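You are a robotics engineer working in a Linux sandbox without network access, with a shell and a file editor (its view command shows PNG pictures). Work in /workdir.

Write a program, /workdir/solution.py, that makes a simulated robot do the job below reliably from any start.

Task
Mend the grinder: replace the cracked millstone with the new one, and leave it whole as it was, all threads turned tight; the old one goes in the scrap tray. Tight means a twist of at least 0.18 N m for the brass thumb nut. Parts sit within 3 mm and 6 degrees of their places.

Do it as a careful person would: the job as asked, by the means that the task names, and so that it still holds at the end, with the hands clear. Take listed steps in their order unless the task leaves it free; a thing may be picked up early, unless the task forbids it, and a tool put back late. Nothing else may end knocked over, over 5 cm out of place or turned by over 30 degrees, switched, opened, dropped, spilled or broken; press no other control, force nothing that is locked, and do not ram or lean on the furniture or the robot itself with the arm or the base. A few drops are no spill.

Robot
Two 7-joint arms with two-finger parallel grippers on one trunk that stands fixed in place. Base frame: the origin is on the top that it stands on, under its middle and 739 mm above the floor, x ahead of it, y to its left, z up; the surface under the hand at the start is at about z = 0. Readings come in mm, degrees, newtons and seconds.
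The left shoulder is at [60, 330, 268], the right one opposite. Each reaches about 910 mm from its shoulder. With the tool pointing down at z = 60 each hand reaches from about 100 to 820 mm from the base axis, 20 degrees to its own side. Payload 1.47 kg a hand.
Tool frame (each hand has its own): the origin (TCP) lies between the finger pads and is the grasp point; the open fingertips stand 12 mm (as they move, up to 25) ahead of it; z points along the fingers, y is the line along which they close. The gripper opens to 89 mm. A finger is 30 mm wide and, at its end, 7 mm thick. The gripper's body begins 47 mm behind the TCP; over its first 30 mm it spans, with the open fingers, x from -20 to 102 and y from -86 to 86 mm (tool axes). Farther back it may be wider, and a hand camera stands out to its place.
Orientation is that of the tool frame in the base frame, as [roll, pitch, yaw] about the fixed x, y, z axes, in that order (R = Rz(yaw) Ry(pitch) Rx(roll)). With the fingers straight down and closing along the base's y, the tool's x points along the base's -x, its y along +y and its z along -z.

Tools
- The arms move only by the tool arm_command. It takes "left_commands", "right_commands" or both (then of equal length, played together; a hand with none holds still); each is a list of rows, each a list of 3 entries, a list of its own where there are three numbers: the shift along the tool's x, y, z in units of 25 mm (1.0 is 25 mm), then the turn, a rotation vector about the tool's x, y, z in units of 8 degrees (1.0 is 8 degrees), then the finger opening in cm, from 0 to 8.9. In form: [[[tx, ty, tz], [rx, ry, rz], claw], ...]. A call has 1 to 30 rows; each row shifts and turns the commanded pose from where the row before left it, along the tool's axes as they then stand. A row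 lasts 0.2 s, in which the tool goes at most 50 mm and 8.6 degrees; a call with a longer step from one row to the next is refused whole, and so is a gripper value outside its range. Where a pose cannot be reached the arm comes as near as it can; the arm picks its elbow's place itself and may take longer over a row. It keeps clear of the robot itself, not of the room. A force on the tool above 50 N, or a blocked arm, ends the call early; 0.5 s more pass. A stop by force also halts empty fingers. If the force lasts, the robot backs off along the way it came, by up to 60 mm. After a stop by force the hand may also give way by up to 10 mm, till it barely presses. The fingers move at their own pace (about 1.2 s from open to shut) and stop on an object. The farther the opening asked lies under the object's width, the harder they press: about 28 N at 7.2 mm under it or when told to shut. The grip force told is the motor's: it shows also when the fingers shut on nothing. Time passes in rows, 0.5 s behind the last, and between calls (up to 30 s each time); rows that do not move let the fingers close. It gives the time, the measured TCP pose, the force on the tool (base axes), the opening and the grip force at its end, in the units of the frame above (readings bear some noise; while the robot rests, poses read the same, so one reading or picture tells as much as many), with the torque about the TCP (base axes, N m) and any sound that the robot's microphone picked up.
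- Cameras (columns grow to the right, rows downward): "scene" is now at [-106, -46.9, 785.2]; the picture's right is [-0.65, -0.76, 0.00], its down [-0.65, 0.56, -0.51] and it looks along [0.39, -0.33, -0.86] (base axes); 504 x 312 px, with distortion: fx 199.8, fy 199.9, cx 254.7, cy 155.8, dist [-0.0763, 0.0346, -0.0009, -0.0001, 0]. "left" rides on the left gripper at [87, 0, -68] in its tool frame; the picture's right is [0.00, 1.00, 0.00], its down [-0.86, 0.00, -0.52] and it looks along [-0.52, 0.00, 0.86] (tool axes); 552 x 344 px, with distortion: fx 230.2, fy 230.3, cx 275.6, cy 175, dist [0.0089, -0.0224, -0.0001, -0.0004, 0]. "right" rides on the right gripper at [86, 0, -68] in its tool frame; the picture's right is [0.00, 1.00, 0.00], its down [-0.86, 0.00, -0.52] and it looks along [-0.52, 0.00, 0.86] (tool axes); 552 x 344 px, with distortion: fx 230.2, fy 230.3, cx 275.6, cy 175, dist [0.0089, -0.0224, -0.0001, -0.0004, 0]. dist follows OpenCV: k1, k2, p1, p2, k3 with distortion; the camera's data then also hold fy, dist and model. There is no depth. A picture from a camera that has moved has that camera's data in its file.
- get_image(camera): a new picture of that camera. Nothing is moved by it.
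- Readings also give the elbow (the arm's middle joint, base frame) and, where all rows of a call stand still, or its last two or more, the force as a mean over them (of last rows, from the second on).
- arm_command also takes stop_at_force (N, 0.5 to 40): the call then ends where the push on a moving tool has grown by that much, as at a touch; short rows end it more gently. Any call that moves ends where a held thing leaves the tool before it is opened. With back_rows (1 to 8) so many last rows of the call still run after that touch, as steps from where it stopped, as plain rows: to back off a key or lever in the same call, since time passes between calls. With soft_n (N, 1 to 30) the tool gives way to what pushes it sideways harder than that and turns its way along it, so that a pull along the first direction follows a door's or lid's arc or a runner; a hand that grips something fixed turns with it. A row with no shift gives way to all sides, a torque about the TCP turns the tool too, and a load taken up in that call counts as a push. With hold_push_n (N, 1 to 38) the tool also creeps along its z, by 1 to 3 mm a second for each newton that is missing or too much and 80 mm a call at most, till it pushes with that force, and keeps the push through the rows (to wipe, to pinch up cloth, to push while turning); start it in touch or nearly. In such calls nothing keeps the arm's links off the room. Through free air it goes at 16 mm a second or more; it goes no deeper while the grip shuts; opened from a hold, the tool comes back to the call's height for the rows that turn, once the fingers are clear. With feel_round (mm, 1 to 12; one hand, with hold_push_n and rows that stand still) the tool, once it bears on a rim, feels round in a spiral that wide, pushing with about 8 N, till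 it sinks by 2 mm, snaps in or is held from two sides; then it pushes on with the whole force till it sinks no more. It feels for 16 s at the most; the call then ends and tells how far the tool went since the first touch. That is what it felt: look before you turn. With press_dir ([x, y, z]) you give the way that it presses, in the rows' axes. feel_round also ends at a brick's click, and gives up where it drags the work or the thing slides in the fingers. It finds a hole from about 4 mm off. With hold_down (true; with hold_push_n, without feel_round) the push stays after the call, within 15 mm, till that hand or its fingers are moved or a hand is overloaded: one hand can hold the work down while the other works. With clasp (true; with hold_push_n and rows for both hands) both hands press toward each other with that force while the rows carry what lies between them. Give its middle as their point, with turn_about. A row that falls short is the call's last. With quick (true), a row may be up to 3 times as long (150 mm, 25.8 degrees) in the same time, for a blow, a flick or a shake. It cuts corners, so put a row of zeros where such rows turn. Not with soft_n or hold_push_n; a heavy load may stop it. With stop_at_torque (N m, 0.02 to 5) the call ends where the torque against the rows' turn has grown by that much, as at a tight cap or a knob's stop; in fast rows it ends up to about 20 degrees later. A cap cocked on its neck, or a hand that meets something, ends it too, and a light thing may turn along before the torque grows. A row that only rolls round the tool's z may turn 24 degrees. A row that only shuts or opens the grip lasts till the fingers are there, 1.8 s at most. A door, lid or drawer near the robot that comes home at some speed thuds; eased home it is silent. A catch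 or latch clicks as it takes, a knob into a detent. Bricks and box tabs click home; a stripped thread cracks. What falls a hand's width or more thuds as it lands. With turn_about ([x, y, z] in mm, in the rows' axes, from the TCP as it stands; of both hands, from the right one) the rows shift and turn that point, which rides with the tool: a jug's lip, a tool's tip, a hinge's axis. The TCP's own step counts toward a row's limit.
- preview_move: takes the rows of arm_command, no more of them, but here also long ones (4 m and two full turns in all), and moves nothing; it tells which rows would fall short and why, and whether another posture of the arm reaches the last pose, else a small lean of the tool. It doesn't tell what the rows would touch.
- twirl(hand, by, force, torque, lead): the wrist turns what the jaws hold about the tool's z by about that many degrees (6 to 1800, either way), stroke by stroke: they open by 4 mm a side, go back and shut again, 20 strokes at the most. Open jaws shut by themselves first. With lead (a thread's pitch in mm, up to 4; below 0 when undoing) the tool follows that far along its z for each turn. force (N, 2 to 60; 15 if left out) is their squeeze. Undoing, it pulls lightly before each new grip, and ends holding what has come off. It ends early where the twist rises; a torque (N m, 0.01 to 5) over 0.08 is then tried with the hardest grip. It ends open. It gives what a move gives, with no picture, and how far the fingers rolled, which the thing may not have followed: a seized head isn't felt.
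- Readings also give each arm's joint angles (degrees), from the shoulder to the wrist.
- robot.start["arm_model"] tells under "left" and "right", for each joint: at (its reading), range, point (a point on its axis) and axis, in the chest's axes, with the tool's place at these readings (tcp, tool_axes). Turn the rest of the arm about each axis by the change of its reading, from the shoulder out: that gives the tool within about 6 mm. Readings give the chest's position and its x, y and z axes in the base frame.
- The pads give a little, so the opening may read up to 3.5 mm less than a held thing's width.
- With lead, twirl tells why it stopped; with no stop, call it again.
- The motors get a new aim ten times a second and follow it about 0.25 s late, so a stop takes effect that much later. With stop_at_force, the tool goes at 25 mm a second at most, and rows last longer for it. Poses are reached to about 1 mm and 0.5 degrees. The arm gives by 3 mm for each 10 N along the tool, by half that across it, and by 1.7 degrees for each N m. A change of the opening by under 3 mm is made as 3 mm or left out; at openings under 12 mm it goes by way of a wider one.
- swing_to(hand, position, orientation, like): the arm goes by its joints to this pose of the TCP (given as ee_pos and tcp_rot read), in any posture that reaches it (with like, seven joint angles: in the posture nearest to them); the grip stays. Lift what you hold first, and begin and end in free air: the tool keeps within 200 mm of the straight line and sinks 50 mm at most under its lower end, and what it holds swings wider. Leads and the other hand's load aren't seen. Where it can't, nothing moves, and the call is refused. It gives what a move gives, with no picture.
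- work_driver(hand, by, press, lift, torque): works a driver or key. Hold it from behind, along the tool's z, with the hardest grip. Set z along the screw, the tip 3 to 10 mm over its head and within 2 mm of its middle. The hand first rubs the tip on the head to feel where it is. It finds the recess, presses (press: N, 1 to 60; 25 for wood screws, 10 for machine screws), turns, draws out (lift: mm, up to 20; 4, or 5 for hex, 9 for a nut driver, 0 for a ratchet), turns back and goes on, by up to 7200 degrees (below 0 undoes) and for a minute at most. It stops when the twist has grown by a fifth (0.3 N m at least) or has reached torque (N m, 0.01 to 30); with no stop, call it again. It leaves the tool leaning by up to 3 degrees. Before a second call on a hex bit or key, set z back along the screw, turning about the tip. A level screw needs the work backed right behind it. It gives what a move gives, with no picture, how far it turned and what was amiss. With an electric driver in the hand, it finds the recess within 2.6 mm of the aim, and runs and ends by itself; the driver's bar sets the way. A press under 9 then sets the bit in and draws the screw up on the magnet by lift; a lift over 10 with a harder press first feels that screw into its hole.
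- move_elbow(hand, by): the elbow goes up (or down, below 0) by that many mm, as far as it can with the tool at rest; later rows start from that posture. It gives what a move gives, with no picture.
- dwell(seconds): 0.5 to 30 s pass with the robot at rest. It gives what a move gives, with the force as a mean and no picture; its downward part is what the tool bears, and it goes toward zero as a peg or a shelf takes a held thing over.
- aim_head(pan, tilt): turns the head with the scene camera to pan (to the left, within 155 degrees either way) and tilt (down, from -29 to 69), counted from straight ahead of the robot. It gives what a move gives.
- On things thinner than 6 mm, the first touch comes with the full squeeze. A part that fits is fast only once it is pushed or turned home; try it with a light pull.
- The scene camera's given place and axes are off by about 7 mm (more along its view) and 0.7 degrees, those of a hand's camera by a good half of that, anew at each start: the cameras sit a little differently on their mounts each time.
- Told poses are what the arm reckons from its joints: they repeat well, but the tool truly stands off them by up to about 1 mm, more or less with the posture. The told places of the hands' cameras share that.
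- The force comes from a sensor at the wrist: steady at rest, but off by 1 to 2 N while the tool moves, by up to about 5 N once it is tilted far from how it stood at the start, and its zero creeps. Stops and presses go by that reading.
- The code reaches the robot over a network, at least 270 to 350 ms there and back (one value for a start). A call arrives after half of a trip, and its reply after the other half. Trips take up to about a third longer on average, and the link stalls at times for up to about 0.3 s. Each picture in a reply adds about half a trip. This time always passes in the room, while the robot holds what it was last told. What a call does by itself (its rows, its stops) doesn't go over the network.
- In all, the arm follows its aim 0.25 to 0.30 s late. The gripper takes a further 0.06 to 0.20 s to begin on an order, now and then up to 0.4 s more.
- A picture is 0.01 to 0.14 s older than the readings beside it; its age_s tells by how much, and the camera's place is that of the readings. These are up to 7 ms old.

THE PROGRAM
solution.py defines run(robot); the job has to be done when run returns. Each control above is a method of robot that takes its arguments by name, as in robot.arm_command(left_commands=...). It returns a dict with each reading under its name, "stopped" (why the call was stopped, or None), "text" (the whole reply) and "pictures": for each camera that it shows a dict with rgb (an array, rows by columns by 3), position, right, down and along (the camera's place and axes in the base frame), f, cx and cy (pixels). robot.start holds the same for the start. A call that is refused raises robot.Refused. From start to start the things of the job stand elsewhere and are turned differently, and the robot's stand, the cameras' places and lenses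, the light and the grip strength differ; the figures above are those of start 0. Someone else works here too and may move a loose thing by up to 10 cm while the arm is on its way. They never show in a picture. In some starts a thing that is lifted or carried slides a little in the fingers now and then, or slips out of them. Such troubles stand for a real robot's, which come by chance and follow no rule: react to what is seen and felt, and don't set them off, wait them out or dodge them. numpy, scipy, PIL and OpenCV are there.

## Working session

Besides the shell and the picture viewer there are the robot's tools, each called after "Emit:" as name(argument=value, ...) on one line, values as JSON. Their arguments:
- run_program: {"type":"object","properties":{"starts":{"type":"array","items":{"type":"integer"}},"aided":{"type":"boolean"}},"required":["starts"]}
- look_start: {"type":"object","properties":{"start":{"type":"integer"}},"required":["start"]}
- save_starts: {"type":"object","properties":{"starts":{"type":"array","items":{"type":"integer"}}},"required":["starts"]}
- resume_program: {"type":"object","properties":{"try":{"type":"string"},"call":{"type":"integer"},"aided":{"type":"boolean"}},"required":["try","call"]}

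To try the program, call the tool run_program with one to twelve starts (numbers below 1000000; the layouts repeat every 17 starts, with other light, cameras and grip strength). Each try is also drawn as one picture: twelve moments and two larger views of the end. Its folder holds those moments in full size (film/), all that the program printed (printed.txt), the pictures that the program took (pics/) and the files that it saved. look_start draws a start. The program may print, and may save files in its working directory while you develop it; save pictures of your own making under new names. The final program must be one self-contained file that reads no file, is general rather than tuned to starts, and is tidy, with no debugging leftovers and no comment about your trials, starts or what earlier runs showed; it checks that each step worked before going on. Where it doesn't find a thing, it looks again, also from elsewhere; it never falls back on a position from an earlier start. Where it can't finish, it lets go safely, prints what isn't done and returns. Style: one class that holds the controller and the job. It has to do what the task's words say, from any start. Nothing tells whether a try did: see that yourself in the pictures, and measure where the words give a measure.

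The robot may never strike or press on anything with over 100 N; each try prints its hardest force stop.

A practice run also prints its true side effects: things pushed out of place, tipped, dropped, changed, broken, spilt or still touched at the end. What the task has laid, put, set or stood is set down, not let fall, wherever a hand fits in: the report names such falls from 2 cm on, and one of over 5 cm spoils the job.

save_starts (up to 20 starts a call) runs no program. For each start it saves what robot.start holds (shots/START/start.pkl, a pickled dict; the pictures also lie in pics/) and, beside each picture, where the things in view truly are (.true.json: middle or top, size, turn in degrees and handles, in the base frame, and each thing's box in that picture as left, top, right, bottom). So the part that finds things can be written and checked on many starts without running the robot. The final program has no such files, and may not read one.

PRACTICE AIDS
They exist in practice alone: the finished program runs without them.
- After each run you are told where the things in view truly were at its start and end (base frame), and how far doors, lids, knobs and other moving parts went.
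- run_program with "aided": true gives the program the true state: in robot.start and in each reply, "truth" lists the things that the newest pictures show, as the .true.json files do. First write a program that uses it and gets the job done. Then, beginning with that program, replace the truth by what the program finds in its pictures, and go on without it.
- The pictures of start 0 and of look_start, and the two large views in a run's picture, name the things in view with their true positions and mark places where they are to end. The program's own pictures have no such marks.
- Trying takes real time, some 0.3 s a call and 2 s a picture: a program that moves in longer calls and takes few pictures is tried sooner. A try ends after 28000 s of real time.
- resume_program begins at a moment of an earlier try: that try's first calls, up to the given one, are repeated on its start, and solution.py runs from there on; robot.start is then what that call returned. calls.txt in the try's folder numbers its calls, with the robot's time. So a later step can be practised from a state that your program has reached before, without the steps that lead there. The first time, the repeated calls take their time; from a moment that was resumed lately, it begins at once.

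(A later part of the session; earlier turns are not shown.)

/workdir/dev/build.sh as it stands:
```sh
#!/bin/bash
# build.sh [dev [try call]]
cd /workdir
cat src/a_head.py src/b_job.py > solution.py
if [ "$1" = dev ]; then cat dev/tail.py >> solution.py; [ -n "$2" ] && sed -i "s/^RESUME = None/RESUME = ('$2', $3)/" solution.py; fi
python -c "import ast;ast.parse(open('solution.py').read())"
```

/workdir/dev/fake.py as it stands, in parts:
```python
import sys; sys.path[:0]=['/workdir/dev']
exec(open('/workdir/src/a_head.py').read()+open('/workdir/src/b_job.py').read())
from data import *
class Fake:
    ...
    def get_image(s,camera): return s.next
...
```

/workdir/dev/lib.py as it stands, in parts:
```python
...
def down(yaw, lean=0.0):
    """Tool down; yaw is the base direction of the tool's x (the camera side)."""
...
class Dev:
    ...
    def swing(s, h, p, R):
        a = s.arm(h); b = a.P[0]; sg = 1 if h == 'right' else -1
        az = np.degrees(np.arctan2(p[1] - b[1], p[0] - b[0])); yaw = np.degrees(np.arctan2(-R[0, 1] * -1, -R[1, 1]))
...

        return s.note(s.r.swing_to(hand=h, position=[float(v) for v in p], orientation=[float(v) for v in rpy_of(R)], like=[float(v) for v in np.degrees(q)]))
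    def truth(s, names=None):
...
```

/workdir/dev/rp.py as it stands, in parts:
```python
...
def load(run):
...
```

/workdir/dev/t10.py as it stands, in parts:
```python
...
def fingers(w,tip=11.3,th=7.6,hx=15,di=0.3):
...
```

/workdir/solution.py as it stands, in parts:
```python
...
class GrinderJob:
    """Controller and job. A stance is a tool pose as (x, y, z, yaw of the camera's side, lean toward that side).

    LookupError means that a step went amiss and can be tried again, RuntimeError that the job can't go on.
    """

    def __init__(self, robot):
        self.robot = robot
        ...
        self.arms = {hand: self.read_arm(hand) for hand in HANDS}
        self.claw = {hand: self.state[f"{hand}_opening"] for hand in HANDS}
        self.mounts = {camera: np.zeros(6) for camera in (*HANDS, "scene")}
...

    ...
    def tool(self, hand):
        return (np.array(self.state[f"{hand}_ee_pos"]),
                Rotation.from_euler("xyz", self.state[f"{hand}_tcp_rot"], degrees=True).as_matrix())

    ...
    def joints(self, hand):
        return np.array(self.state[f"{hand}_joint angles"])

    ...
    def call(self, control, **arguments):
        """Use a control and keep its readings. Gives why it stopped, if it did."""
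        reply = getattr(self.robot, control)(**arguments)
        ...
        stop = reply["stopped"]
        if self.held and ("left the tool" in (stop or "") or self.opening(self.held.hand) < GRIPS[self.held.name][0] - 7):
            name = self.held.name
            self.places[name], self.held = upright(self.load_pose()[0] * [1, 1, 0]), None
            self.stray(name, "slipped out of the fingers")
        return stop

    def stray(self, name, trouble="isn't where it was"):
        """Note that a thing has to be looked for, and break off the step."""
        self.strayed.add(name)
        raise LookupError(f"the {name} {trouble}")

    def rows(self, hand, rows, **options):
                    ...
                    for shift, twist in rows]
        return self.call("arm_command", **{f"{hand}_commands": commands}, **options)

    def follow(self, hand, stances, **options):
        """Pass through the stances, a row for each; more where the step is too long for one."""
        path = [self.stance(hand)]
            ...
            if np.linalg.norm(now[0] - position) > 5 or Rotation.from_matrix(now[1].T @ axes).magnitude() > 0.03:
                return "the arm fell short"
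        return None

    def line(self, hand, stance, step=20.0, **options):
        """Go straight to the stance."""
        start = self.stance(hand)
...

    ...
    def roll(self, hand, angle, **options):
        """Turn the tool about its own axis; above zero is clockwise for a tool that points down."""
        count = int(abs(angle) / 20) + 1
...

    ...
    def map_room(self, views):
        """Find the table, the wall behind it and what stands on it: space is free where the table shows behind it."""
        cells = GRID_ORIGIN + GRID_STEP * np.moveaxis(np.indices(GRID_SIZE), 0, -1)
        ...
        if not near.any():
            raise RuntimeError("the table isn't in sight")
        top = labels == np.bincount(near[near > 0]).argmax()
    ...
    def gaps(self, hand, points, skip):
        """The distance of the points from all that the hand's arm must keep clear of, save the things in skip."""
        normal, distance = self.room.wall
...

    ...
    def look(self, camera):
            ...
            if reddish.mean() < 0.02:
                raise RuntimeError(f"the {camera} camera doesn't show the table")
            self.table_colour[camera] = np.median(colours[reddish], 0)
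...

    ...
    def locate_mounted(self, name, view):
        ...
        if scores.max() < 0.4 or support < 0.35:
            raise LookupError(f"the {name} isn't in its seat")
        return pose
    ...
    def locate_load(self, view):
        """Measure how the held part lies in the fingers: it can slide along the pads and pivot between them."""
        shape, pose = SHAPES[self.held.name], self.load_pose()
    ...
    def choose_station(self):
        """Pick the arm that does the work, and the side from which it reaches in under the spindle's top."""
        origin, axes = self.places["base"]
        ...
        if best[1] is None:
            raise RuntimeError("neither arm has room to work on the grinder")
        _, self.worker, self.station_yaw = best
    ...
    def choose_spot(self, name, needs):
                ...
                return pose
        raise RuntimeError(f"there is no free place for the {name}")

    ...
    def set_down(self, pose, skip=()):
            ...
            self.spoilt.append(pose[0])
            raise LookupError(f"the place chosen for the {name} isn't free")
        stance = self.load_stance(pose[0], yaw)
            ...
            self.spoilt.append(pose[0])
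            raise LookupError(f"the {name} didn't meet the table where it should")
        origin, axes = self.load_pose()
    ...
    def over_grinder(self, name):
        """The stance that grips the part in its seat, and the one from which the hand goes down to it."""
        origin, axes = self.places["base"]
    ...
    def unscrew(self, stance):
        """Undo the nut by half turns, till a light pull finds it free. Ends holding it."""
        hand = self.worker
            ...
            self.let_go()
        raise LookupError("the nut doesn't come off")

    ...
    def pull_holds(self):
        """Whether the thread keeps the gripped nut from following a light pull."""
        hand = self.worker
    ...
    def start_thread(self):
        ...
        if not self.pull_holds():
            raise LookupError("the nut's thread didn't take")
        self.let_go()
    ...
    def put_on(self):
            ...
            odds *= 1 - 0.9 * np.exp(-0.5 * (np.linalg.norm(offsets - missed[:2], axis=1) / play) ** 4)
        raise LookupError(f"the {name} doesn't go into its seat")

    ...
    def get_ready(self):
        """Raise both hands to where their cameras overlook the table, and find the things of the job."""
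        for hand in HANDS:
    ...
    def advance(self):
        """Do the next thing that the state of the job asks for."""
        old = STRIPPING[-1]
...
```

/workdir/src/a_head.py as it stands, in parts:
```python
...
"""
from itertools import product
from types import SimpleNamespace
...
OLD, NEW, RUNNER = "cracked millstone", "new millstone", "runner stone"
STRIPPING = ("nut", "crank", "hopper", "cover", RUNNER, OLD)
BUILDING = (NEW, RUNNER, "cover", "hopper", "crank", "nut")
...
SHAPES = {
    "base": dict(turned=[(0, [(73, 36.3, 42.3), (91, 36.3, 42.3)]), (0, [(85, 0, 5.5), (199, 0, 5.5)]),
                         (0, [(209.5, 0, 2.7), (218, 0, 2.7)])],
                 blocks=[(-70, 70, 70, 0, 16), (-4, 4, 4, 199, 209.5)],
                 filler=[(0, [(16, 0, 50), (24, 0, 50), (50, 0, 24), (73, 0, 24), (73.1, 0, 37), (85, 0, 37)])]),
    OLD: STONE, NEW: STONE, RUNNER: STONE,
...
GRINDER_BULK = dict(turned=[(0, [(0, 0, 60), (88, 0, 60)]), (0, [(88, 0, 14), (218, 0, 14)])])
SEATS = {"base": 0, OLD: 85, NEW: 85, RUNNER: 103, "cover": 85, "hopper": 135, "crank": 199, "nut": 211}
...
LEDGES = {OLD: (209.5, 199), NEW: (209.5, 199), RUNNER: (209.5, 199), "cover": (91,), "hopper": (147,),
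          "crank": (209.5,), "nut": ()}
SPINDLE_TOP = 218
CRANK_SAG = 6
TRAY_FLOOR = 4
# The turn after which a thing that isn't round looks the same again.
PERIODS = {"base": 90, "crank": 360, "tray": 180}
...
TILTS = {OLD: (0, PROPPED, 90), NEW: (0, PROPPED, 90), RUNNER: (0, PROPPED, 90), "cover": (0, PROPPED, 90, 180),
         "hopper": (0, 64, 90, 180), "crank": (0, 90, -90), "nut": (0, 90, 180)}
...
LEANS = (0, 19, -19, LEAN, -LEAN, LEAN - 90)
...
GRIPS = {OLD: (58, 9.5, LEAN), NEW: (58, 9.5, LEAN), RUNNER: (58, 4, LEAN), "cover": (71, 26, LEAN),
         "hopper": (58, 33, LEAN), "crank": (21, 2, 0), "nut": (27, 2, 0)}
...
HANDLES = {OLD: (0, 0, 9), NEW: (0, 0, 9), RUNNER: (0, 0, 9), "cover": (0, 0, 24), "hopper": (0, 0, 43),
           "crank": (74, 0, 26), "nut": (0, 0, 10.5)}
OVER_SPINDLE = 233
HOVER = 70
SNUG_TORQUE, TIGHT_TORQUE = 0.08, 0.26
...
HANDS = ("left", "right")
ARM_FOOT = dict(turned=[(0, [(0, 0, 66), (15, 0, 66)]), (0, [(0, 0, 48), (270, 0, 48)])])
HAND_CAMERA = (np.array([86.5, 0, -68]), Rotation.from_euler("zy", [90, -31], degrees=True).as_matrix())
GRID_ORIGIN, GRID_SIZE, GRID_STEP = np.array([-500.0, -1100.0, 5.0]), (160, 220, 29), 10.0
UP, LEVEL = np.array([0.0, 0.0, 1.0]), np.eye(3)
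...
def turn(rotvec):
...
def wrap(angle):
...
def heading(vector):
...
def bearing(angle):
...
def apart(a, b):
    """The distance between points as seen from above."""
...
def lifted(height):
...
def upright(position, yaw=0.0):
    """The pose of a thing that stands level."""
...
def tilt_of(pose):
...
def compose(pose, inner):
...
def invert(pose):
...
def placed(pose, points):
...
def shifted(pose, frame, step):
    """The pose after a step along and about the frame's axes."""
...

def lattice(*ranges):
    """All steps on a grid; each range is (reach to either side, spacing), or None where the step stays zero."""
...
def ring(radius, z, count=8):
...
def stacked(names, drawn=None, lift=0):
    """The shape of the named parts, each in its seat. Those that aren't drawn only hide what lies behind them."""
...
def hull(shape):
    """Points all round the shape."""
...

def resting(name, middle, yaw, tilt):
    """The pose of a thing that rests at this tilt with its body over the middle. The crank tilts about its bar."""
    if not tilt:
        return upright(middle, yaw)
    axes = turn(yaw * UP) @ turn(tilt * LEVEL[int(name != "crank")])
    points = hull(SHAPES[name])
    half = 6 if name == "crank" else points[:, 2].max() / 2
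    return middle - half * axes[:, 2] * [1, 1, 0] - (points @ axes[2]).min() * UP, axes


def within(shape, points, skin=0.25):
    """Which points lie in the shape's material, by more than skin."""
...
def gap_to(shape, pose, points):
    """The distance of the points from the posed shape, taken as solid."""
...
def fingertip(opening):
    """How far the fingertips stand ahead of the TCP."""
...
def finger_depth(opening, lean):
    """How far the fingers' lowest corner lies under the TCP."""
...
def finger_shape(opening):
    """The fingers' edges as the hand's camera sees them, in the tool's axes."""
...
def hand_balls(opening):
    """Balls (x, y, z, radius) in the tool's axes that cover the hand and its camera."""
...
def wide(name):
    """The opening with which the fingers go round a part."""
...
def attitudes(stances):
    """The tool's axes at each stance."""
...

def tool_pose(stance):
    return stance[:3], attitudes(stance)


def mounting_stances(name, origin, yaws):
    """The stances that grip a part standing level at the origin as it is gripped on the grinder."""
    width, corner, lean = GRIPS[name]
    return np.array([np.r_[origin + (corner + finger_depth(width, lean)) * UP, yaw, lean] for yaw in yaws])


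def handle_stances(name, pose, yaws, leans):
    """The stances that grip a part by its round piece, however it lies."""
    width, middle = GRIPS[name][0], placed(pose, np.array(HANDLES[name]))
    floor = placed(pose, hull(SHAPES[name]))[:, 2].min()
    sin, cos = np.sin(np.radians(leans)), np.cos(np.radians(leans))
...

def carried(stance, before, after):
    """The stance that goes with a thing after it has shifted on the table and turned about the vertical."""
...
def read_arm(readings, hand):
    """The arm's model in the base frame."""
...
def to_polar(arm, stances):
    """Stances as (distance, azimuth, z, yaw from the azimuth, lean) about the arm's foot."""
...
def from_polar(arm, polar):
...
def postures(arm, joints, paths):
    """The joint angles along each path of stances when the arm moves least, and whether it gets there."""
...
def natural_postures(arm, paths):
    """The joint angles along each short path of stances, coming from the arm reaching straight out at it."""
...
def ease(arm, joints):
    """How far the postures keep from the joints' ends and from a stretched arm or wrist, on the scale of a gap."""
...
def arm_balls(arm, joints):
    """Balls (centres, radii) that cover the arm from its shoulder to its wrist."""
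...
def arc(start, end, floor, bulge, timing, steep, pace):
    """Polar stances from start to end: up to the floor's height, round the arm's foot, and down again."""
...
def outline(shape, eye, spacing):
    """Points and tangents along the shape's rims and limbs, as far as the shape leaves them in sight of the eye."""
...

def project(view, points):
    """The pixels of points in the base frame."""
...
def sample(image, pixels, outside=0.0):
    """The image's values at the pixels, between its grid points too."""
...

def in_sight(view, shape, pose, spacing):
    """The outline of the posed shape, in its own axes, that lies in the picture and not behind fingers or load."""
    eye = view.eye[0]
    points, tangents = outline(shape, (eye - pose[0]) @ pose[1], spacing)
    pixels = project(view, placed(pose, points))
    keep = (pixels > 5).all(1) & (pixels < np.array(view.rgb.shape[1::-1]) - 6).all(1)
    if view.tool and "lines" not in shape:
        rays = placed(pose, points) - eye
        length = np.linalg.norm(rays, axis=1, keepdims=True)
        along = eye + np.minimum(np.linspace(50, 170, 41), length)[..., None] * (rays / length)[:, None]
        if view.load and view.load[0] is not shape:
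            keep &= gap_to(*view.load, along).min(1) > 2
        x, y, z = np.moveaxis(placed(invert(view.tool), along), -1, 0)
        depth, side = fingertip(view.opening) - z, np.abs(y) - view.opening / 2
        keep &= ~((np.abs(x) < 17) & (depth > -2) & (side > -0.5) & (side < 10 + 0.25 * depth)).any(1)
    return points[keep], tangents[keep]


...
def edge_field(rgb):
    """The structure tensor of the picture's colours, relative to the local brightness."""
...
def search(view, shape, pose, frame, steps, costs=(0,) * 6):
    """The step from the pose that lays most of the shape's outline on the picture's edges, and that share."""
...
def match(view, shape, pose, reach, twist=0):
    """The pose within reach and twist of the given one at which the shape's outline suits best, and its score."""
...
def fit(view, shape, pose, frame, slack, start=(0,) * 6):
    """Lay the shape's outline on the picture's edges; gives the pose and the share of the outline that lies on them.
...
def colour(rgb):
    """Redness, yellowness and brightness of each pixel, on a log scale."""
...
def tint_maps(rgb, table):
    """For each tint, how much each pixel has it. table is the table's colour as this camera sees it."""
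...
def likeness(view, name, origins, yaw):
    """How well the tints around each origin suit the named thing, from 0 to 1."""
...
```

View /workdir/view/b.png

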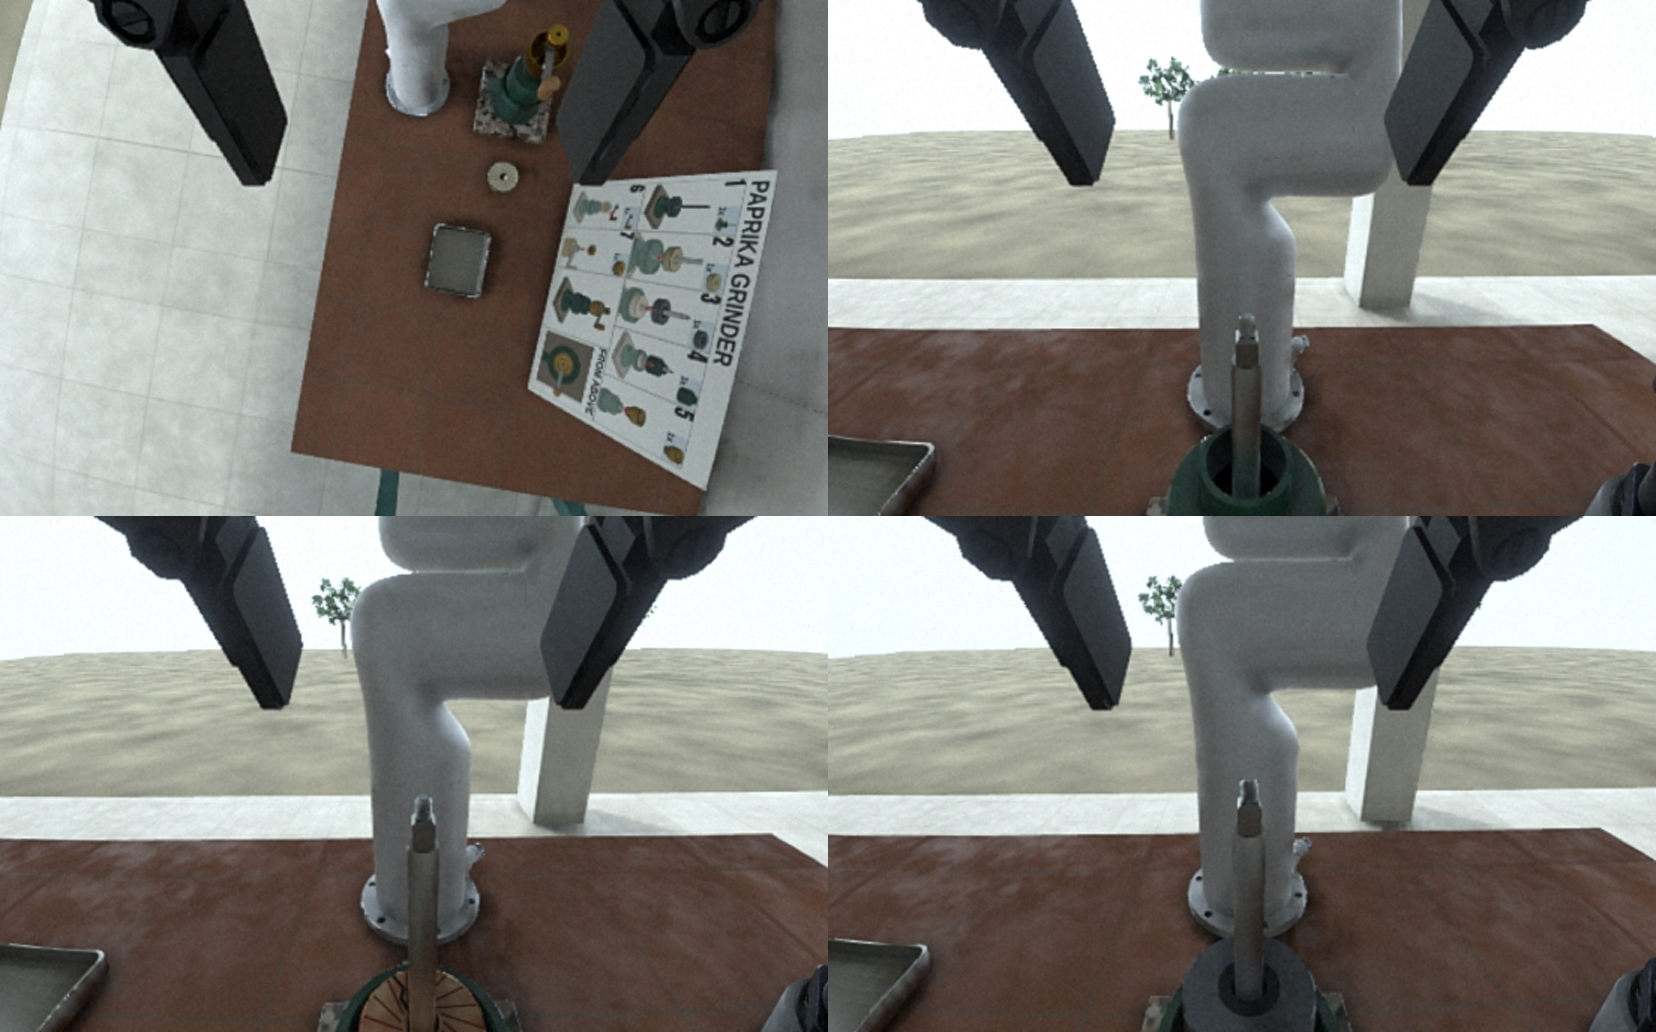

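```bash
cd /workdir && python - <<'E'
import pickle
exec(open('src/a_head.py').read())
np.set_printoptions(precision=2,suppress=True)
for s in (0,7,8,16):
    L=pickle.load(open(f'runs/018_start{s}/log.pkl','rb'))['log']; st=dict(L[0][2]); out={}
    def b(p,h):
        T=compose((np.array(p['position']),np.transpose([p['right'],p['down'],p['along']])),invert(HAND_CAMERA))
        R=Rotation.from_euler('xyz',st[h+'_tcp_rot'],degrees=True).as_matrix()
        return np.r_[T[0]-st[h+'_ee_pos'],Rotation.from_matrix(T[1]@R.T).as_rotvec(degrees=True)]
    b0={h:b(st['pictures'][h],h) for h in HANDS}
    for nm,k,r in L[1:]:
        if isinstance(r,str): continue
        if nm=='get_image':
            if k['camera'] in HANDS: out.setdefault(k['camera'],[]).append(b(r['pictures'][k['camera']],k['camera']))
        else: st.update(r)
    for h,a in out.items(): print(s,h,len(a),'start',b0[h],'med',np.median(a,0),'sd',np.std(a,0))
E
```

```text
0 left 1 start [-1.63 -0.48  0.1   0.01 -0.14  0.  ] med [-1.74 -0.35  0.13  0.07  0.08 -0.03] sd [0. 0. 0. 0. 0. 0.]
0 right 39 start [-0.08  0.37 -0.34  0.01 -0.11  0.04] med [-0.19  0.05 -0.36 -0.14  0.1   0.04] sd [0.27 0.3  0.38 0.09 0.08 0.06]
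7 left 1 start [ 0.24  1.28  0.15  0.09 -0.03  0.07] med [-0.19  1.28  0.33  0.15  0.12  0.01] sd [0. 0. 0. 0. 0. 0.]
7 right 55 start [ 0.15  0.02 -0.34  0.08 -0.04  0.05] med [ 0.11  0.04 -0.28 -0.05  0.15  0.01] sd [0.23 0.26 0.3  0.09 0.09 0.07]
8 left 57 start [-0.5  -1.5   0.25  0.02 -0.16  0.02] med [-0.68 -1.46  0.16  0.1   0.08  0.01] sd [0.22 0.27 0.28 0.09 0.08 0.05]
8 right 1 start [ 0.06  0.32 -0.4  -0.05 -0.13  0.02] med [-0.4   0.07 -0.53 -0.02  0.07 -0.05] sd [0. 0. 0. 0. 0. 0.]
16 left 8 start [-1.01 -0.26  0.26 -0.   -0.17  0.02] med [-1.25 -0.37  0.21  0.1   0.1   0.04] sd [0.27 0.18 0.12 0.07 0.08 0.1 ]
16 right 45 start [ 0.04  0.09 -0.38  0.09 -0.18  0.07] med [-0.11  0.11 -0.29 -0.04  0.07  0.02] sd [0.19 0.28 0.34 0.09 0.09 0.05]
```

```bash
cd /workdir && python - <<'E'
import pickle,glob
exec(open('src/a_head.py').read())
np.set_printoptions(precision=2,suppress=True)
A=[];B=[];C=[]
for f in sorted(glob.glob('runs/018*/log.pkl')):
    L=pickle.load(open(f,'rb'))['log']
    cam=lambda p:compose((np.array(p['position']),np.transpose([p['right'],p['down'],p['along']])),invert(HAND_CAMERA))
    for n in range(2,len(L)-2):
        if [l[0] for l in L[n-1:n+3]]==['arm_command','get_image','arm_command','get_image'] and not L[n+1][2]['stopped']:
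            h=L[n][1]['camera']
            if h+'_commands' not in L[n+1][1] or h!=L[n+2][1]['camera']: continue
            T1,T2=cam(L[n][2]['pictures'][h]),cam(L[n+2][2]['pictures'][h])
            rd=lambda r:(np.array(r[h+'_ee_pos']),Rotation.from_euler('xyz',r[h+'_tcp_rot'],degrees=True).as_matrix())
            P1,P2=rd(L[n-1][2]),rd(L[n+1][2])
            def go(T):
                p,R=T
                for t,r,c in L[n+1][1][h+'_commands']: p=p+R@(np.array(t)*25); R=R@turn(np.array(r)*8)
                return p,R
            if np.linalg.norm(go(T1)[0]-T1[0])>120: continue
            d=lambda X,Y:np.r_[X[0]-Y[0],Rotation.from_matrix(X[1]@Y[1].T).as_rotvec(degrees=True)]
            A.append(d(T2,go(T1))); B.append(d(P2,go(P1))); C.append(d(T2,go(T1))+d(T1,P1)-d(T2,P2))
for X,n in((A,'cam-cam'),(B,'read-read')): print(n,len(X),'mean',np.mean(X,0),'sd',np.std(X,0),'mad',1.48*np.median(np.abs(X-np.median(X,0)),0))
print([np.corrcoef(np.array(A)[:,k],np.array(B)[:,k])[0,1].round(2) for k in range(6)])
E
```

```text
cam-cam 45 mean [ 0.41  0.21  0.27  0.01 -0.01  0.01] sd [0.58 0.56 0.52 0.15 0.14 0.17] mad [0.59 0.5  0.49 0.09 0.13 0.14]
read-read 45 mean [ 0.34  0.27  0.25 -0.02  0.01  0.02] sd [0.6  0.5  0.5  0.18 0.15 0.18] mad [0.6  0.51 0.51 0.18 0.15 0.14]
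[np.float64(0.84), np.float64(0.88), np.float64(0.82), np.float64(0.85), np.float64(0.89), np.float64(0.84)]
```

```bash
cd /workdir && python - <<'E'
s=open('src/a_head.py').read()
s=s.replace('''def tool_pose(stance):
    return stance[:3], attitudes(stance)


def mounting_stances(name, origin, yaws):
    """The stances that grip a part standing level at the origin as it is gripped on the grinder."""
    width, corner, lean = GRIPS[name]
    return np.array([np.r_[origin + (corner + finger_depth(width, lean)) * UP, yaw, lean] for yaw in yaws])
''','''def stances_at(points, yaws, leans):
    return np.stack(np.broadcast_arrays(*np.moveaxis(points, -1, 0), yaws, leans), -1).astype(float)


def resting_lean(axis):
    """The lean at which a part with this axis in the tool's frame stands level, or else lies a quarter turn over."""
    lean = np.degrees(np.arctan2(-axis[0], -axis[2]))
    while not min(LEANS) - 14 < lean < max(LEANS) + 16:
        lean -= 90 * np.sign(lean)
    return np.clip(lean, min(LEANS) - 4, max(LEANS) + 6)


def mounting_stances(name, origin, yaws):
    """The stances that grip a part standing level at the origin as it is gripped on the grinder."""
    width, corner, lean = GRIPS[name]
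    return stances_at(origin + (corner + finger_depth(width, lean)) * UP, yaws, lean)
''')
s=s.replace('''def handle_stances(name, pose, yaws, leans):
    """The stances that grip a part by its round piece, however it lies."""
    width, middle = GRIPS[name][0], placed(pose, np.array(HANDLES[name]))
''','''def handle_stances(name, pose):
    """The stances that grip a part by its round piece, however it lies."""
    yaws = heading(pose[1][:, 2]) + np.array([0, 180]) if 8 < tilt_of(pose) < 172 else np.arange(0, 360, 15)
    yaws, leans = np.transpose(list(product(yaws, LEANS)))
    width, middle = GRIPS[name][0], placed(pose, np.array(HANDLES[name]))
''')
s=s.replace('''def carried(stance''','''def rights(stance, pose):
    """Whether a part gripped in this stance can be set down more upright than it lies."""
    axis = pose[1][:, 2] @ attitudes(stance)
    return attitudes(np.r_[stance[:4], resting_lean(axis)])[2] @ axis > pose[1][2, 2] + 0.02


def carried(stance''')
s=s.replace('''def resting(name, middle, yaw, tilt):
    """The pose of a thing that rests at this tilt with its body over the middle. The crank tilts about its bar."""
    if not tilt:
        return upright(middle, yaw)
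    axes = turn(yaw * UP) @ turn(tilt * LEVEL[int(name != "crank")])
    points = hull(SHAPES[name])
    half = 6 if name == "crank" else points[:, 2].max() / 2
    return middle - half * axes[:, 2] * [1, 1, 0] - (points @ axes[2]).min() * UP, axes
''','''def middle_of(name):
    """The middle of a part's body, in its own axes; for the crank that of its hub."""
    return UP * (6 if name == "crank" else hull(SHAPES[name])[:, 2].max() / 2)


def resting(name, ground, yaw, tilt):
    """The pose of a part that rests at this tilt with its middle over the ground. The crank tilts about its bar."""
    axes = turn(yaw * UP) @ turn(tilt * LEVEL[int(name != "crank")])
    return ground - axes @ middle_of(name) * [1, 1, 0] - min((hull(SHAPES[name]) @ axes[2]).min(), 0) * UP, axes
''')
s=s.replace('''def in_sight(view, shape, pose, spacing):
    """The outline of the posed shape, in its own axes, that lies in the picture and not behind fingers or load."""
    eye = view.eye[0]
    points, tangents = outline(shape, (eye - pose[0]) @ pose[1], spacing)
    pixels = project(view, placed(pose, points))
    keep = (pixels > 5).all(1) & (pixels < np.array(view.rgb.shape[1::-1]) - 6).all(1)
    if view.tool and "lines" not in shape:
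        rays = placed(pose, points) - eye
        length = np.linalg.norm(rays, axis=1, keepdims=True)
        along = eye + np.minimum(np.linspace(50, 170, 41), length)[..., None] * (rays / length)[:, None]
        if view.load and view.load[0] is not shape:
            keep &= gap_to(*view.load, along).min(1) > 2
        x, y, z = np.moveaxis(placed(invert(view.tool), along), -1, 0)
        depth, side = fingertip(view.opening) - z, np.abs(y) - view.opening / 2
        keep &= ~((np.abs(x) < 17) & (depth > -2) & (side > -0.5) & (side < 10 + 0.25 * depth)).any(1)
    return points[keep], tangents[keep]
''','''def visible(view, points):
    """Which points lie in the picture, and not behind the fingers or what they hold."""
    pixels, rays = project(view, points), points - view.eye[0]
    keep = (pixels > 5).all(1) & (pixels < np.array(view.rgb.shape[1::-1]) - 6).all(1)
    length = np.linalg.norm(rays, axis=1, keepdims=True)
    along = view.eye[0] + np.minimum(np.linspace(50, 170, 41), length)[..., None] * (rays / length)[:, None]
    if view.load:
        keep &= gap_to(*view.load, along).min(1) > 2
    if view.opening:
        x, y, z = np.moveaxis(placed(invert(view.tool), along), -1, 0)
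        depth, side = fingertip(view.opening) - z, np.abs(y) - view.opening / 2
        keep &= ~((np.abs(x) < 17) & (depth > -2) & (side > -0.5) & (side < 10 + 0.25 * depth)).any(1)
    return keep


def without(view, *screens):
    """The view with its load or its fingers' opening struck out, so that they hide nothing."""
    return SimpleNamespace(**{**vars(view), **dict.fromkeys(screens)})


def in_sight(view, shape, pose, spacing):
    """The outline of the posed shape, in its own axes, as far as the view shows it."""
    points, tangents = outline(shape, (view.eye[0] - pose[0]) @ pose[1], spacing)
    keep = visible(view, placed(pose, points))
    return points[keep], tangents[keep]
''')
s=s.replace('''def project(view, points):''','''def camera_pose(picture):
    return np.array(picture["position"], float), np.transpose([picture["right"], picture["down"], picture["along"]])


def project(view, points):''')
s=s.replace('''TRAY_FLOOR = 4
''','''TRAY_FLOOR, PLINTH = 4, 16
''')
open('src/a_head.py','w').write(s)
E
cat > src/b_job.py <<'E'


# ---------------------------------------------------------------------- the controller

class GrinderJob:
    """Controller and job.

    LookupError means that a step went amiss and can be tried again, RuntimeError that the job can't go on.
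    """

    def __init__(self, robot):
        self.robot = robot
        self.state = dict(robot.start)
        self.arms = {hand: read_arm(self.state, hand) for hand in HANDS}
        self.claw = {hand: self.opening(hand) for hand in HANDS}
        self.mounts = {hand: (HAND_CAMERA, 0.0) for hand in HANDS}  # the camera's pose on the hand, and how sure it is
        self.offsets = {hand: [] for hand in HANDS}  # between the tool's place as its camera and its reading tell it
        self.table_colour = {}
        self.rests = {}
        self.room = None
        self.busy = self.worker = HANDS[0]
        self.station_yaw = None
        self.stack = ["base", *STRIPPING[::-1]]
        self.proud = 0.0  # how far the top of the stack stands above its seat
        self.places = {}
        self.held = None
        self.strayed = set()  # things that have to be looked for
        self.unsure = set()  # parts that may have toppled
        self.spoilt = []  # stances that didn't work
        self.inspected = self.scrapped = self.tight = False

    # ------------------------------------------------------------------ readings and plain moves

    def offset(self, hand):
        return np.median(self.offsets[hand] or [np.zeros(3)], 0)

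    def tool(self, hand):
        return (self.state[f"{hand}_ee_pos"] + self.offset(hand),
                Rotation.from_euler("xyz", self.state[f"{hand}_tcp_rot"], degrees=True).as_matrix())

    def stance(self, hand):
        position, axes = self.tool(hand)
        return np.r_[position, heading(axes[:, 1]) + 90, np.degrees(np.arctan2(-axes[2, 0], -axes[2, 2]))]

    def joints(self, hand):
        return np.array(self.state[f"{hand}_joint angles"])

    def opening(self, hand):
        return self.state[f"{hand}_opening"]

    def load_pose(self):
        return compose(self.tool(self.held.hand), self.held.pose)

    def stray(self, name, trouble="isn't where it was"):
        """Note that a thing has to be looked for, and break off the step."""
        self.strayed.add(name)
        if name in TILTS:
            self.unsure.add(name)
            if name in self.stack:
                self.stack.remove(name)
                self.places[name], self.proud = self.places["base"], 0.0
        raise LookupError(f"the {name} {trouble}")

    def call(self, control, **arguments):
        """Use a control and keep its readings. Gives why it stopped, if it did."""
        try:
            self.state.update(getattr(self.robot, control)(**arguments))
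        except self.robot.Refused as refusal:
            return f"refused ({refusal})"
        stop, held = self.state["stopped"], self.held
        if held and ("left the tool" in (stop or "") or self.opening(held.hand) < GRIPS[held.name][0] - 7):
            origin, axes = self.load_pose()
            self.places[held.name] = upright(origin * [1, 1, 0], heading(axes[:, 0]))
            self.held, self.claw[held.hand] = None, wide(held.name)
            self.stray(held.name, "slipped out of the fingers")
        return stop

    def rows(self, hand, steps, **options):
        """Play steps in the tool's axes, one to a row."""
        self.busy = hand
        commands = [[(step[:3] / 25).tolist(), (step[3:] / 8).tolist(), self.claw[hand] / 10]
                    for step in np.array(steps, float)]
        return self.call("arm_command", **{f"{hand}_commands": commands}, **options)

    def follow(self, hand, stances, **options):
        """Pass through the stances, a row for each; more where the step is too long for one."""
        path = [self.stance(hand)]
        for stance in stances:
            change = np.r_[stance[:3] - path[-1][:3], wrap(stance[3:] - path[-1][3:])]
            count = int(max(np.linalg.norm(change[:3]) / 44, np.hypot(*change[3:]) / 7)) + 1
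            path += list(path[-1] + change * np.arange(1, count + 1)[:, None] / count)
        for part in np.array_split(path[1:], (len(path) - 2) // 30 + 1):
            poses = [self.tool(hand), *zip(part[:, :3], attitudes(part))]
            steps = [step_between(before, after) for before, after in zip(poses, poses[1:])]
            stop = self.rows(hand, steps, **options)
            if stop:
                return stop
            if (np.abs(step_between(self.tool(hand), poses[-1])) > [4, 4, 4, 1.7, 1.7, 1.7]).any():
                return "the arm fell short"
        return None

    def line(self, hand, stance, step=20.0, **options):
        """Go straight to the stance."""
        start = self.stance(hand)
        change = stance - start
        change[3] = wrap(change[3])
        count = int(max(np.linalg.norm(change[:3]) / step, np.hypot(*change[3:]) / 6)) + 1
        return self.follow(hand, start + change * np.arange(1, count + 1)[:, None] / count, **options)

    def rise(self, hand, z):
        """Go straight up to the height, minding a snag."""
        stance = self.stance(hand)
        if z > stance[2] + 2 and self.line(hand, stance + lifted(z - stance[2]), 5, stop_at_force=12):
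            raise LookupError(f"the {hand} hand was held back on its way up")

    def sink(self, hand, stance, ledges=(), force=4.0, top=0.0):
        """Go up to top, across, and down to the stance till a touch; slowly where the TCP nears a ledge's height."""
        here = self.stance(hand)
        hop = [here + lifted(top - here[2])] if top > here[2] else []
        heights = [max(here[2], top)]
        while heights[-1] > stance[2]:
            below = [ledge + 2.5 for ledge in ledges if ledge - 2 < heights[-1]]
            heights.append(max(min(heights[-1] - 0.6, max(below + [heights[-1] - 5])), stance[2]))
        return self.follow(hand, hop + [np.r_[stance[:2], z, stance[3:]] for z in heights], stop_at_force=force)

    def reach_down(self, hand, stance):
        if self.sink(hand, stance):
            self.spoil(stance, f"the {hand} hand touched something on its way down")

    def spoil(self, stance, trouble):
        """Note that the stance is to be shunned, and break off the step."""
        self.spoilt.append(stance)
        raise LookupError(trouble)

    def set_claw(self, hand, opening):
        self.claw[hand] = min(opening, 89)
        self.rows(hand, np.zeros((1, 6)))

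    def roll(self, hand, angle, **options):
        """Turn the tool about its own axis; above zero is clockwise for a tool that points down."""
        count = int(abs(angle) / 20) + 1
        return self.rows(hand, [(0, 0, 0, 0, 0, angle / count)] * count, **options)

    # ------------------------------------------------------------------ the room and ways through it

    def map_room(self, views):
        """Find the table, the wall behind it and what stands on it: space is free where the table shows behind it."""
        cells = GRID_ORIGIN + GRID_STEP * np.moveaxis(np.indices(GRID_SIZE), 0, -1)
        ground, free = cells[:, :, 0] * [1, 1, 0], np.zeros(GRID_SIZE, bool)
        for view in views:
            table = cv2.morphologyEx((view.tints["table"] > 0.5).astype(np.uint8), cv2.MORPH_OPEN, np.ones((4, 4)))
            for name, pose in self.places.items():
                points = placed(pose, hull(self.shape(name)))
                if ((points - view.eye[0]) @ view.eye[1][:, 2]).min() > 50:
                    patch = cv2.convexHull(project(view, np.vstack([points, points * [1, 1, 0]])).astype(np.int32))
                    cv2.fillConvexPoly(table, patch, 1)
                    cv2.polylines(table, [patch], True, 1, 9)
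            free |= sample(table, project(view, cells)) > 0
        labels, _ = ndimage.label(ndimage.binary_opening(free[..., 0], np.ones((3, 3))))
        near = labels[np.linalg.norm(ground, axis=-1) < 450]
        if not near.any():
            raise RuntimeError("the table isn't in sight")
        top = labels == np.bincount(near[near > 0]).argmax()
        middle, size, angle = cv2.minAreaRect(ground[top][:, :2].astype(np.float32))
        middle, outward = np.r_[middle, 0], bearing(angle + 90 * (size[0] > size[1]))
        length = middle + np.linspace(-0.45, 0.45, 40)[:, None] * max(size) * np.cross(UP, outward)
        shades = [np.nanmedian([sample(view.tints["bright"], project(view, length + side * outward), np.nan)
                                for view in views]) for side in np.array([1, -1]) * (min(size) / 2 + 20)]
        if shades[1] < shades[0]:
            outward = -outward
        inside = np.all([np.abs((ground - middle) @ bearing(angle + 90 * k)) < size[k] / 2 - 25 for k in (0, 1)]
                        + [apart(ground, arm.foot) > 125 for arm in self.arms.values()], 0)
        filled = np.logical_and.accumulate(~free, -1) & inside[..., None]
        self.room = SimpleNamespace(
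            wall=(outward, outward @ middle + min(size) / 2), table=top, ground=ground,
            margin=ndimage.distance_transform_edt(top) * GRID_STEP,
            gaps=ndimage.distance_transform_edt(~filled) * GRID_STEP - GRID_STEP / 2)

    def shape(self, name):
        return stacked(self.stack) if name == "base" else SHAPES[name]

    def floor_at(self, point):
        """The height of what a part would rest on at the point."""
        for name, height in (("tray", TRAY_FLOOR), ("base", PLINTH)):
            if name in self.places and within(SHAPES[name], placed(invert(self.places[name]), np.r_[point[:2], 8])):
                return height
        return 0

    def gaps(self, hand, points, skip=()):
        """The distance of the points from all that the hand's arm must keep clear of, save the things in skip."""
        outward, distance = self.room.wall
        cells = np.clip(np.round((points - GRID_ORIGIN) / GRID_STEP).astype(int), 0, np.array(GRID_SIZE) - 1)
        over_grid = np.maximum(points[..., 2] - GRID_ORIGIN[2] - GRID_STEP * GRID_SIZE[2], 0)
        gaps = [distance - points @ outward, np.hypot(self.room.gaps[tuple(np.moveaxis(cells, -1, 0))], over_grid)]
        gaps += [gap_to(self.shape(name), pose, points) for name, pose in self.places.items() if name not in skip]
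        if "base" in self.places and "base" not in skip:
            gaps.append(gap_to(GRINDER_BULK, self.places["base"], points))
        other = HANDS[hand == HANDS[0]]
        gaps.append(gap_to(ARM_FOOT, upright(self.arms[other].foot), points))
        rest, balls = self.rests[other], hand_balls(89)
        centres, radii = arm_balls(self.arms[other], rest.joints)
        head = np.outer(np.linspace(0.1, 1, 14), self.robot.start["pictures"]["scene"]["position"])
        centres = np.vstack([centres, placed((rest.stance[:3], attitudes(rest.stance)), balls[-9:, :3]), head])
        radii = np.r_[radii + 15, balls[-9:, 3] + 30, np.full(len(head), 45)]
        gaps.append((np.linalg.norm(points[..., None, :] - centres, axis=-1) - radii).min(-1))
        return np.min(gaps, 0)

    def load_points(self):
        """Points all round the held part, in the tool's axes."""
        return placed(self.held.pose, hull(SHAPES[self.held.name]))

    def hand_clearance(self, hand, stances, opening, skip=(), laden=False):
        """The room left around the hand at each stance; if laden, around its load too."""
        balls, arm = hand_balls(opening), self.arms[hand]
        if laden:
            balls = np.vstack([balls, np.pad(self.load_points(), ((0, 0), (0, 1)))])
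        centres = balls[:, :3] @ np.swapaxes(attitudes(stances), -1, -2) + stances[..., None, :3]
        gaps = np.min([self.gaps(hand, centres, skip), gap_to(ARM_FOOT, upright(arm.foot), centres),
                       np.linalg.norm(centres - arm.points[1], axis=-1) - 75], 0)
        return (gaps - balls[:, 3]).min(-1)

    def arm_clearance(self, hand, joints, reached):
        """The room left around the arm, and within its joints' travel; far below zero where it doesn't reach."""
        centres, radii = arm_balls(self.arms[hand], joints)
        room = (self.gaps(hand, centres[..., 2:, :]) - radii[2:]).min(-1) - 10
        return np.where(reached, np.minimum(room, ease(self.arms[hand], joints)), -1000)

    def rate(self, hand, stances, opening, skip=(), laden=False, heights=(HOVER, 0)):
        """The least room that hand and arm have as they come down over each stance through these heights."""
        paths = stances[:, None] + lifted(heights)
        return np.minimum(self.hand_clearance(hand, paths, opening, skip, laden),
                          self.arm_clearance(hand, *natural_postures(self.arms[hand], paths))).min(-1)

    def way(self, hand, goal):
        """The stances on a free way round the arm's foot to the goal, as direct as can be; None if there is none."""
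        arm, laden = self.arms[hand], bool(self.held) and self.held.hand == hand
        start, end = to_polar(arm, np.array([self.stance(hand), goal]))
        opening = max(self.opening(hand), self.claw[hand])
        ends = self.hand_clearance(hand, np.array([self.stance(hand), goal]), opening, (), laden).min()
        floors = [0] + [floor for floor in (150, 200, 250, 290, 330, 370, 420) if floor > min(start[2], end[2])]
        best, shortfall = None, np.inf
        for timing, steep, bulge, floor in product((1, 3, 1 / 3), (3, 1), (0, -90, 90, 180), floors):
            path = from_polar(arm, arc(start, end, floor, bulge, timing, steep, (25, 5.5) if laden else (40, 6)))
            room = self.hand_clearance(hand, path, opening, (), laden)
            if room.min() < min(ends - 1, 4):
                continue
            room = np.minimum(room, self.arm_clearance(hand, *postures(arm, self.joints(hand), path[None]))[0])
            least = min(room[0], room[-1], 25)
            if room.min() > max(min(least - 1, 4), -500) and least - room.min() < shortfall - 2:
                best, shortfall = path, least - room.min()
            if shortfall < 4 + 8 * (bulge != 0):
                break
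        return best

    def cross(self, hand, goal):
        path = self.way(hand, goal)
        stop = "there is no free way" if path is None else self.follow(hand, path[1:])
        if stop:
            self.spoil(goal, f"the {hand} hand didn't get where it should: {stop}")

    def retire(self, hand):
        if np.linalg.norm((self.stance(hand) - self.rests[hand].stance)[:3]) > 20:
            self.cross(hand, self.rests[hand].stance)

    def travel(self, hand, goal):
        """Go to the stance, with the other hand out of the way; high up, put an elbow right that has drifted."""
        self.retire(HANDS[hand == HANDS[0]])
        self.cross(hand, goal)
        natural = natural_postures(self.arms[hand], goal[None, None])[0][0, 0]
        if abs(natural - self.joints(hand))[2] > 12 and goal[2] > SPINDLE_TOP + 30:
            orientation = Rotation.from_matrix(attitudes(goal)).as_euler("xyz", degrees=True)
            self.call("swing_to", hand=hand, position=(goal[:3] - self.offset(hand)).tolist(),
                      orientation=orientation.tolist(), like=natural.tolist())

    # ------------------------------------------------------------------ looking

    def look(self, camera):
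        """A new picture, with all that is needed to measure in it."""
        picture = self.robot.get_image(camera=camera)["pictures"][camera]
        rgb = picture["rgb"].astype(np.float32)
        if camera not in self.table_colour:
            colours = colour(rgb)
            reddish = (colours[..., 0] > 0.25) & (np.abs(colours[..., 1] - 0.2) < 0.27)
            if reddish.mean() < 0.02:
                raise RuntimeError(f"the {camera} camera doesn't show the table")
            self.table_colour[camera] = np.median(colours[reddish], 0)
        view = SimpleNamespace(
            rgb=rgb, edges=edge_field(rgb), tints=tint_maps(rgb, self.table_colour[camera]), eye=camera_pose(picture),
            f=picture["f"], fy=picture.get("fy", picture["f"]), cx=picture["cx"], cy=picture["cy"],
            dist=picture.get("dist", [0] * 5), tool=None, opening=None, load=None)
        if camera in HANDS:
            view.tool, view.opening = compose(view.eye, invert(HAND_CAMERA)), self.opening(camera)
            self.offsets[camera].append(view.tool[0] - self.state[f"{camera}_ee_pos"])
            if view.opening > 85 and self.mounts[camera][1] < 0.8:
                self.calibrate(camera, view)
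            view.eye = compose(view.tool, self.mounts[camera][0])
            if self.held and self.held.hand == camera:
                view.load = SHAPES[self.held.name], compose(view.tool, self.held.pose)
        return view

    def calibrate(self, hand, view):
        """Find where the camera truly sits on the hand, from how it shows the open fingers."""
        shape, pose, frame = finger_shape(view.opening), view.tool, view.tool[1]
        view = without(view, "opening")
        for steps in (lattice((14, 2), (8, 0.5), (14, 2)), lattice((2, 0.5), (1, 0.25), (2, 0.5))):
            pose = shifted(pose, frame, search(view, shape, pose, frame, steps)[0])
        pose, support = fit(view, shape, pose, frame, (20, 20, 20, 0, 0, 0))
        if support > max(self.mounts[hand][1], 0.6):
            self.mounts[hand] = compose(invert(pose), view.eye), support

    def recognise(self, name, view, pose, reach):
        """The pose near the given one that suits the thing best, in any way that it may lie, and its score."""
        guesses, yaw = [pose], heading(pose[1][:, 0])
        if name == "base":
            guesses = [upright(pose[0], yaw + 90 * k) for k in range(4)]
            if "crank" not in self.stack:
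                guesses = [max(guesses, key=lambda guess: guess[1][:, 0] @ self.places["base"][1][:, 0])]
        elif name in self.unsure:
            ground = placed(pose, middle_of(name))
            ground[2] = self.floor_at(ground)
            guesses = [resting(name, ground, yaw + spin, tilt) for tilt in TILTS[name]
                       for spin in (range(0, 360, 12) if tilt % 180 and name != "crank" else [0])]
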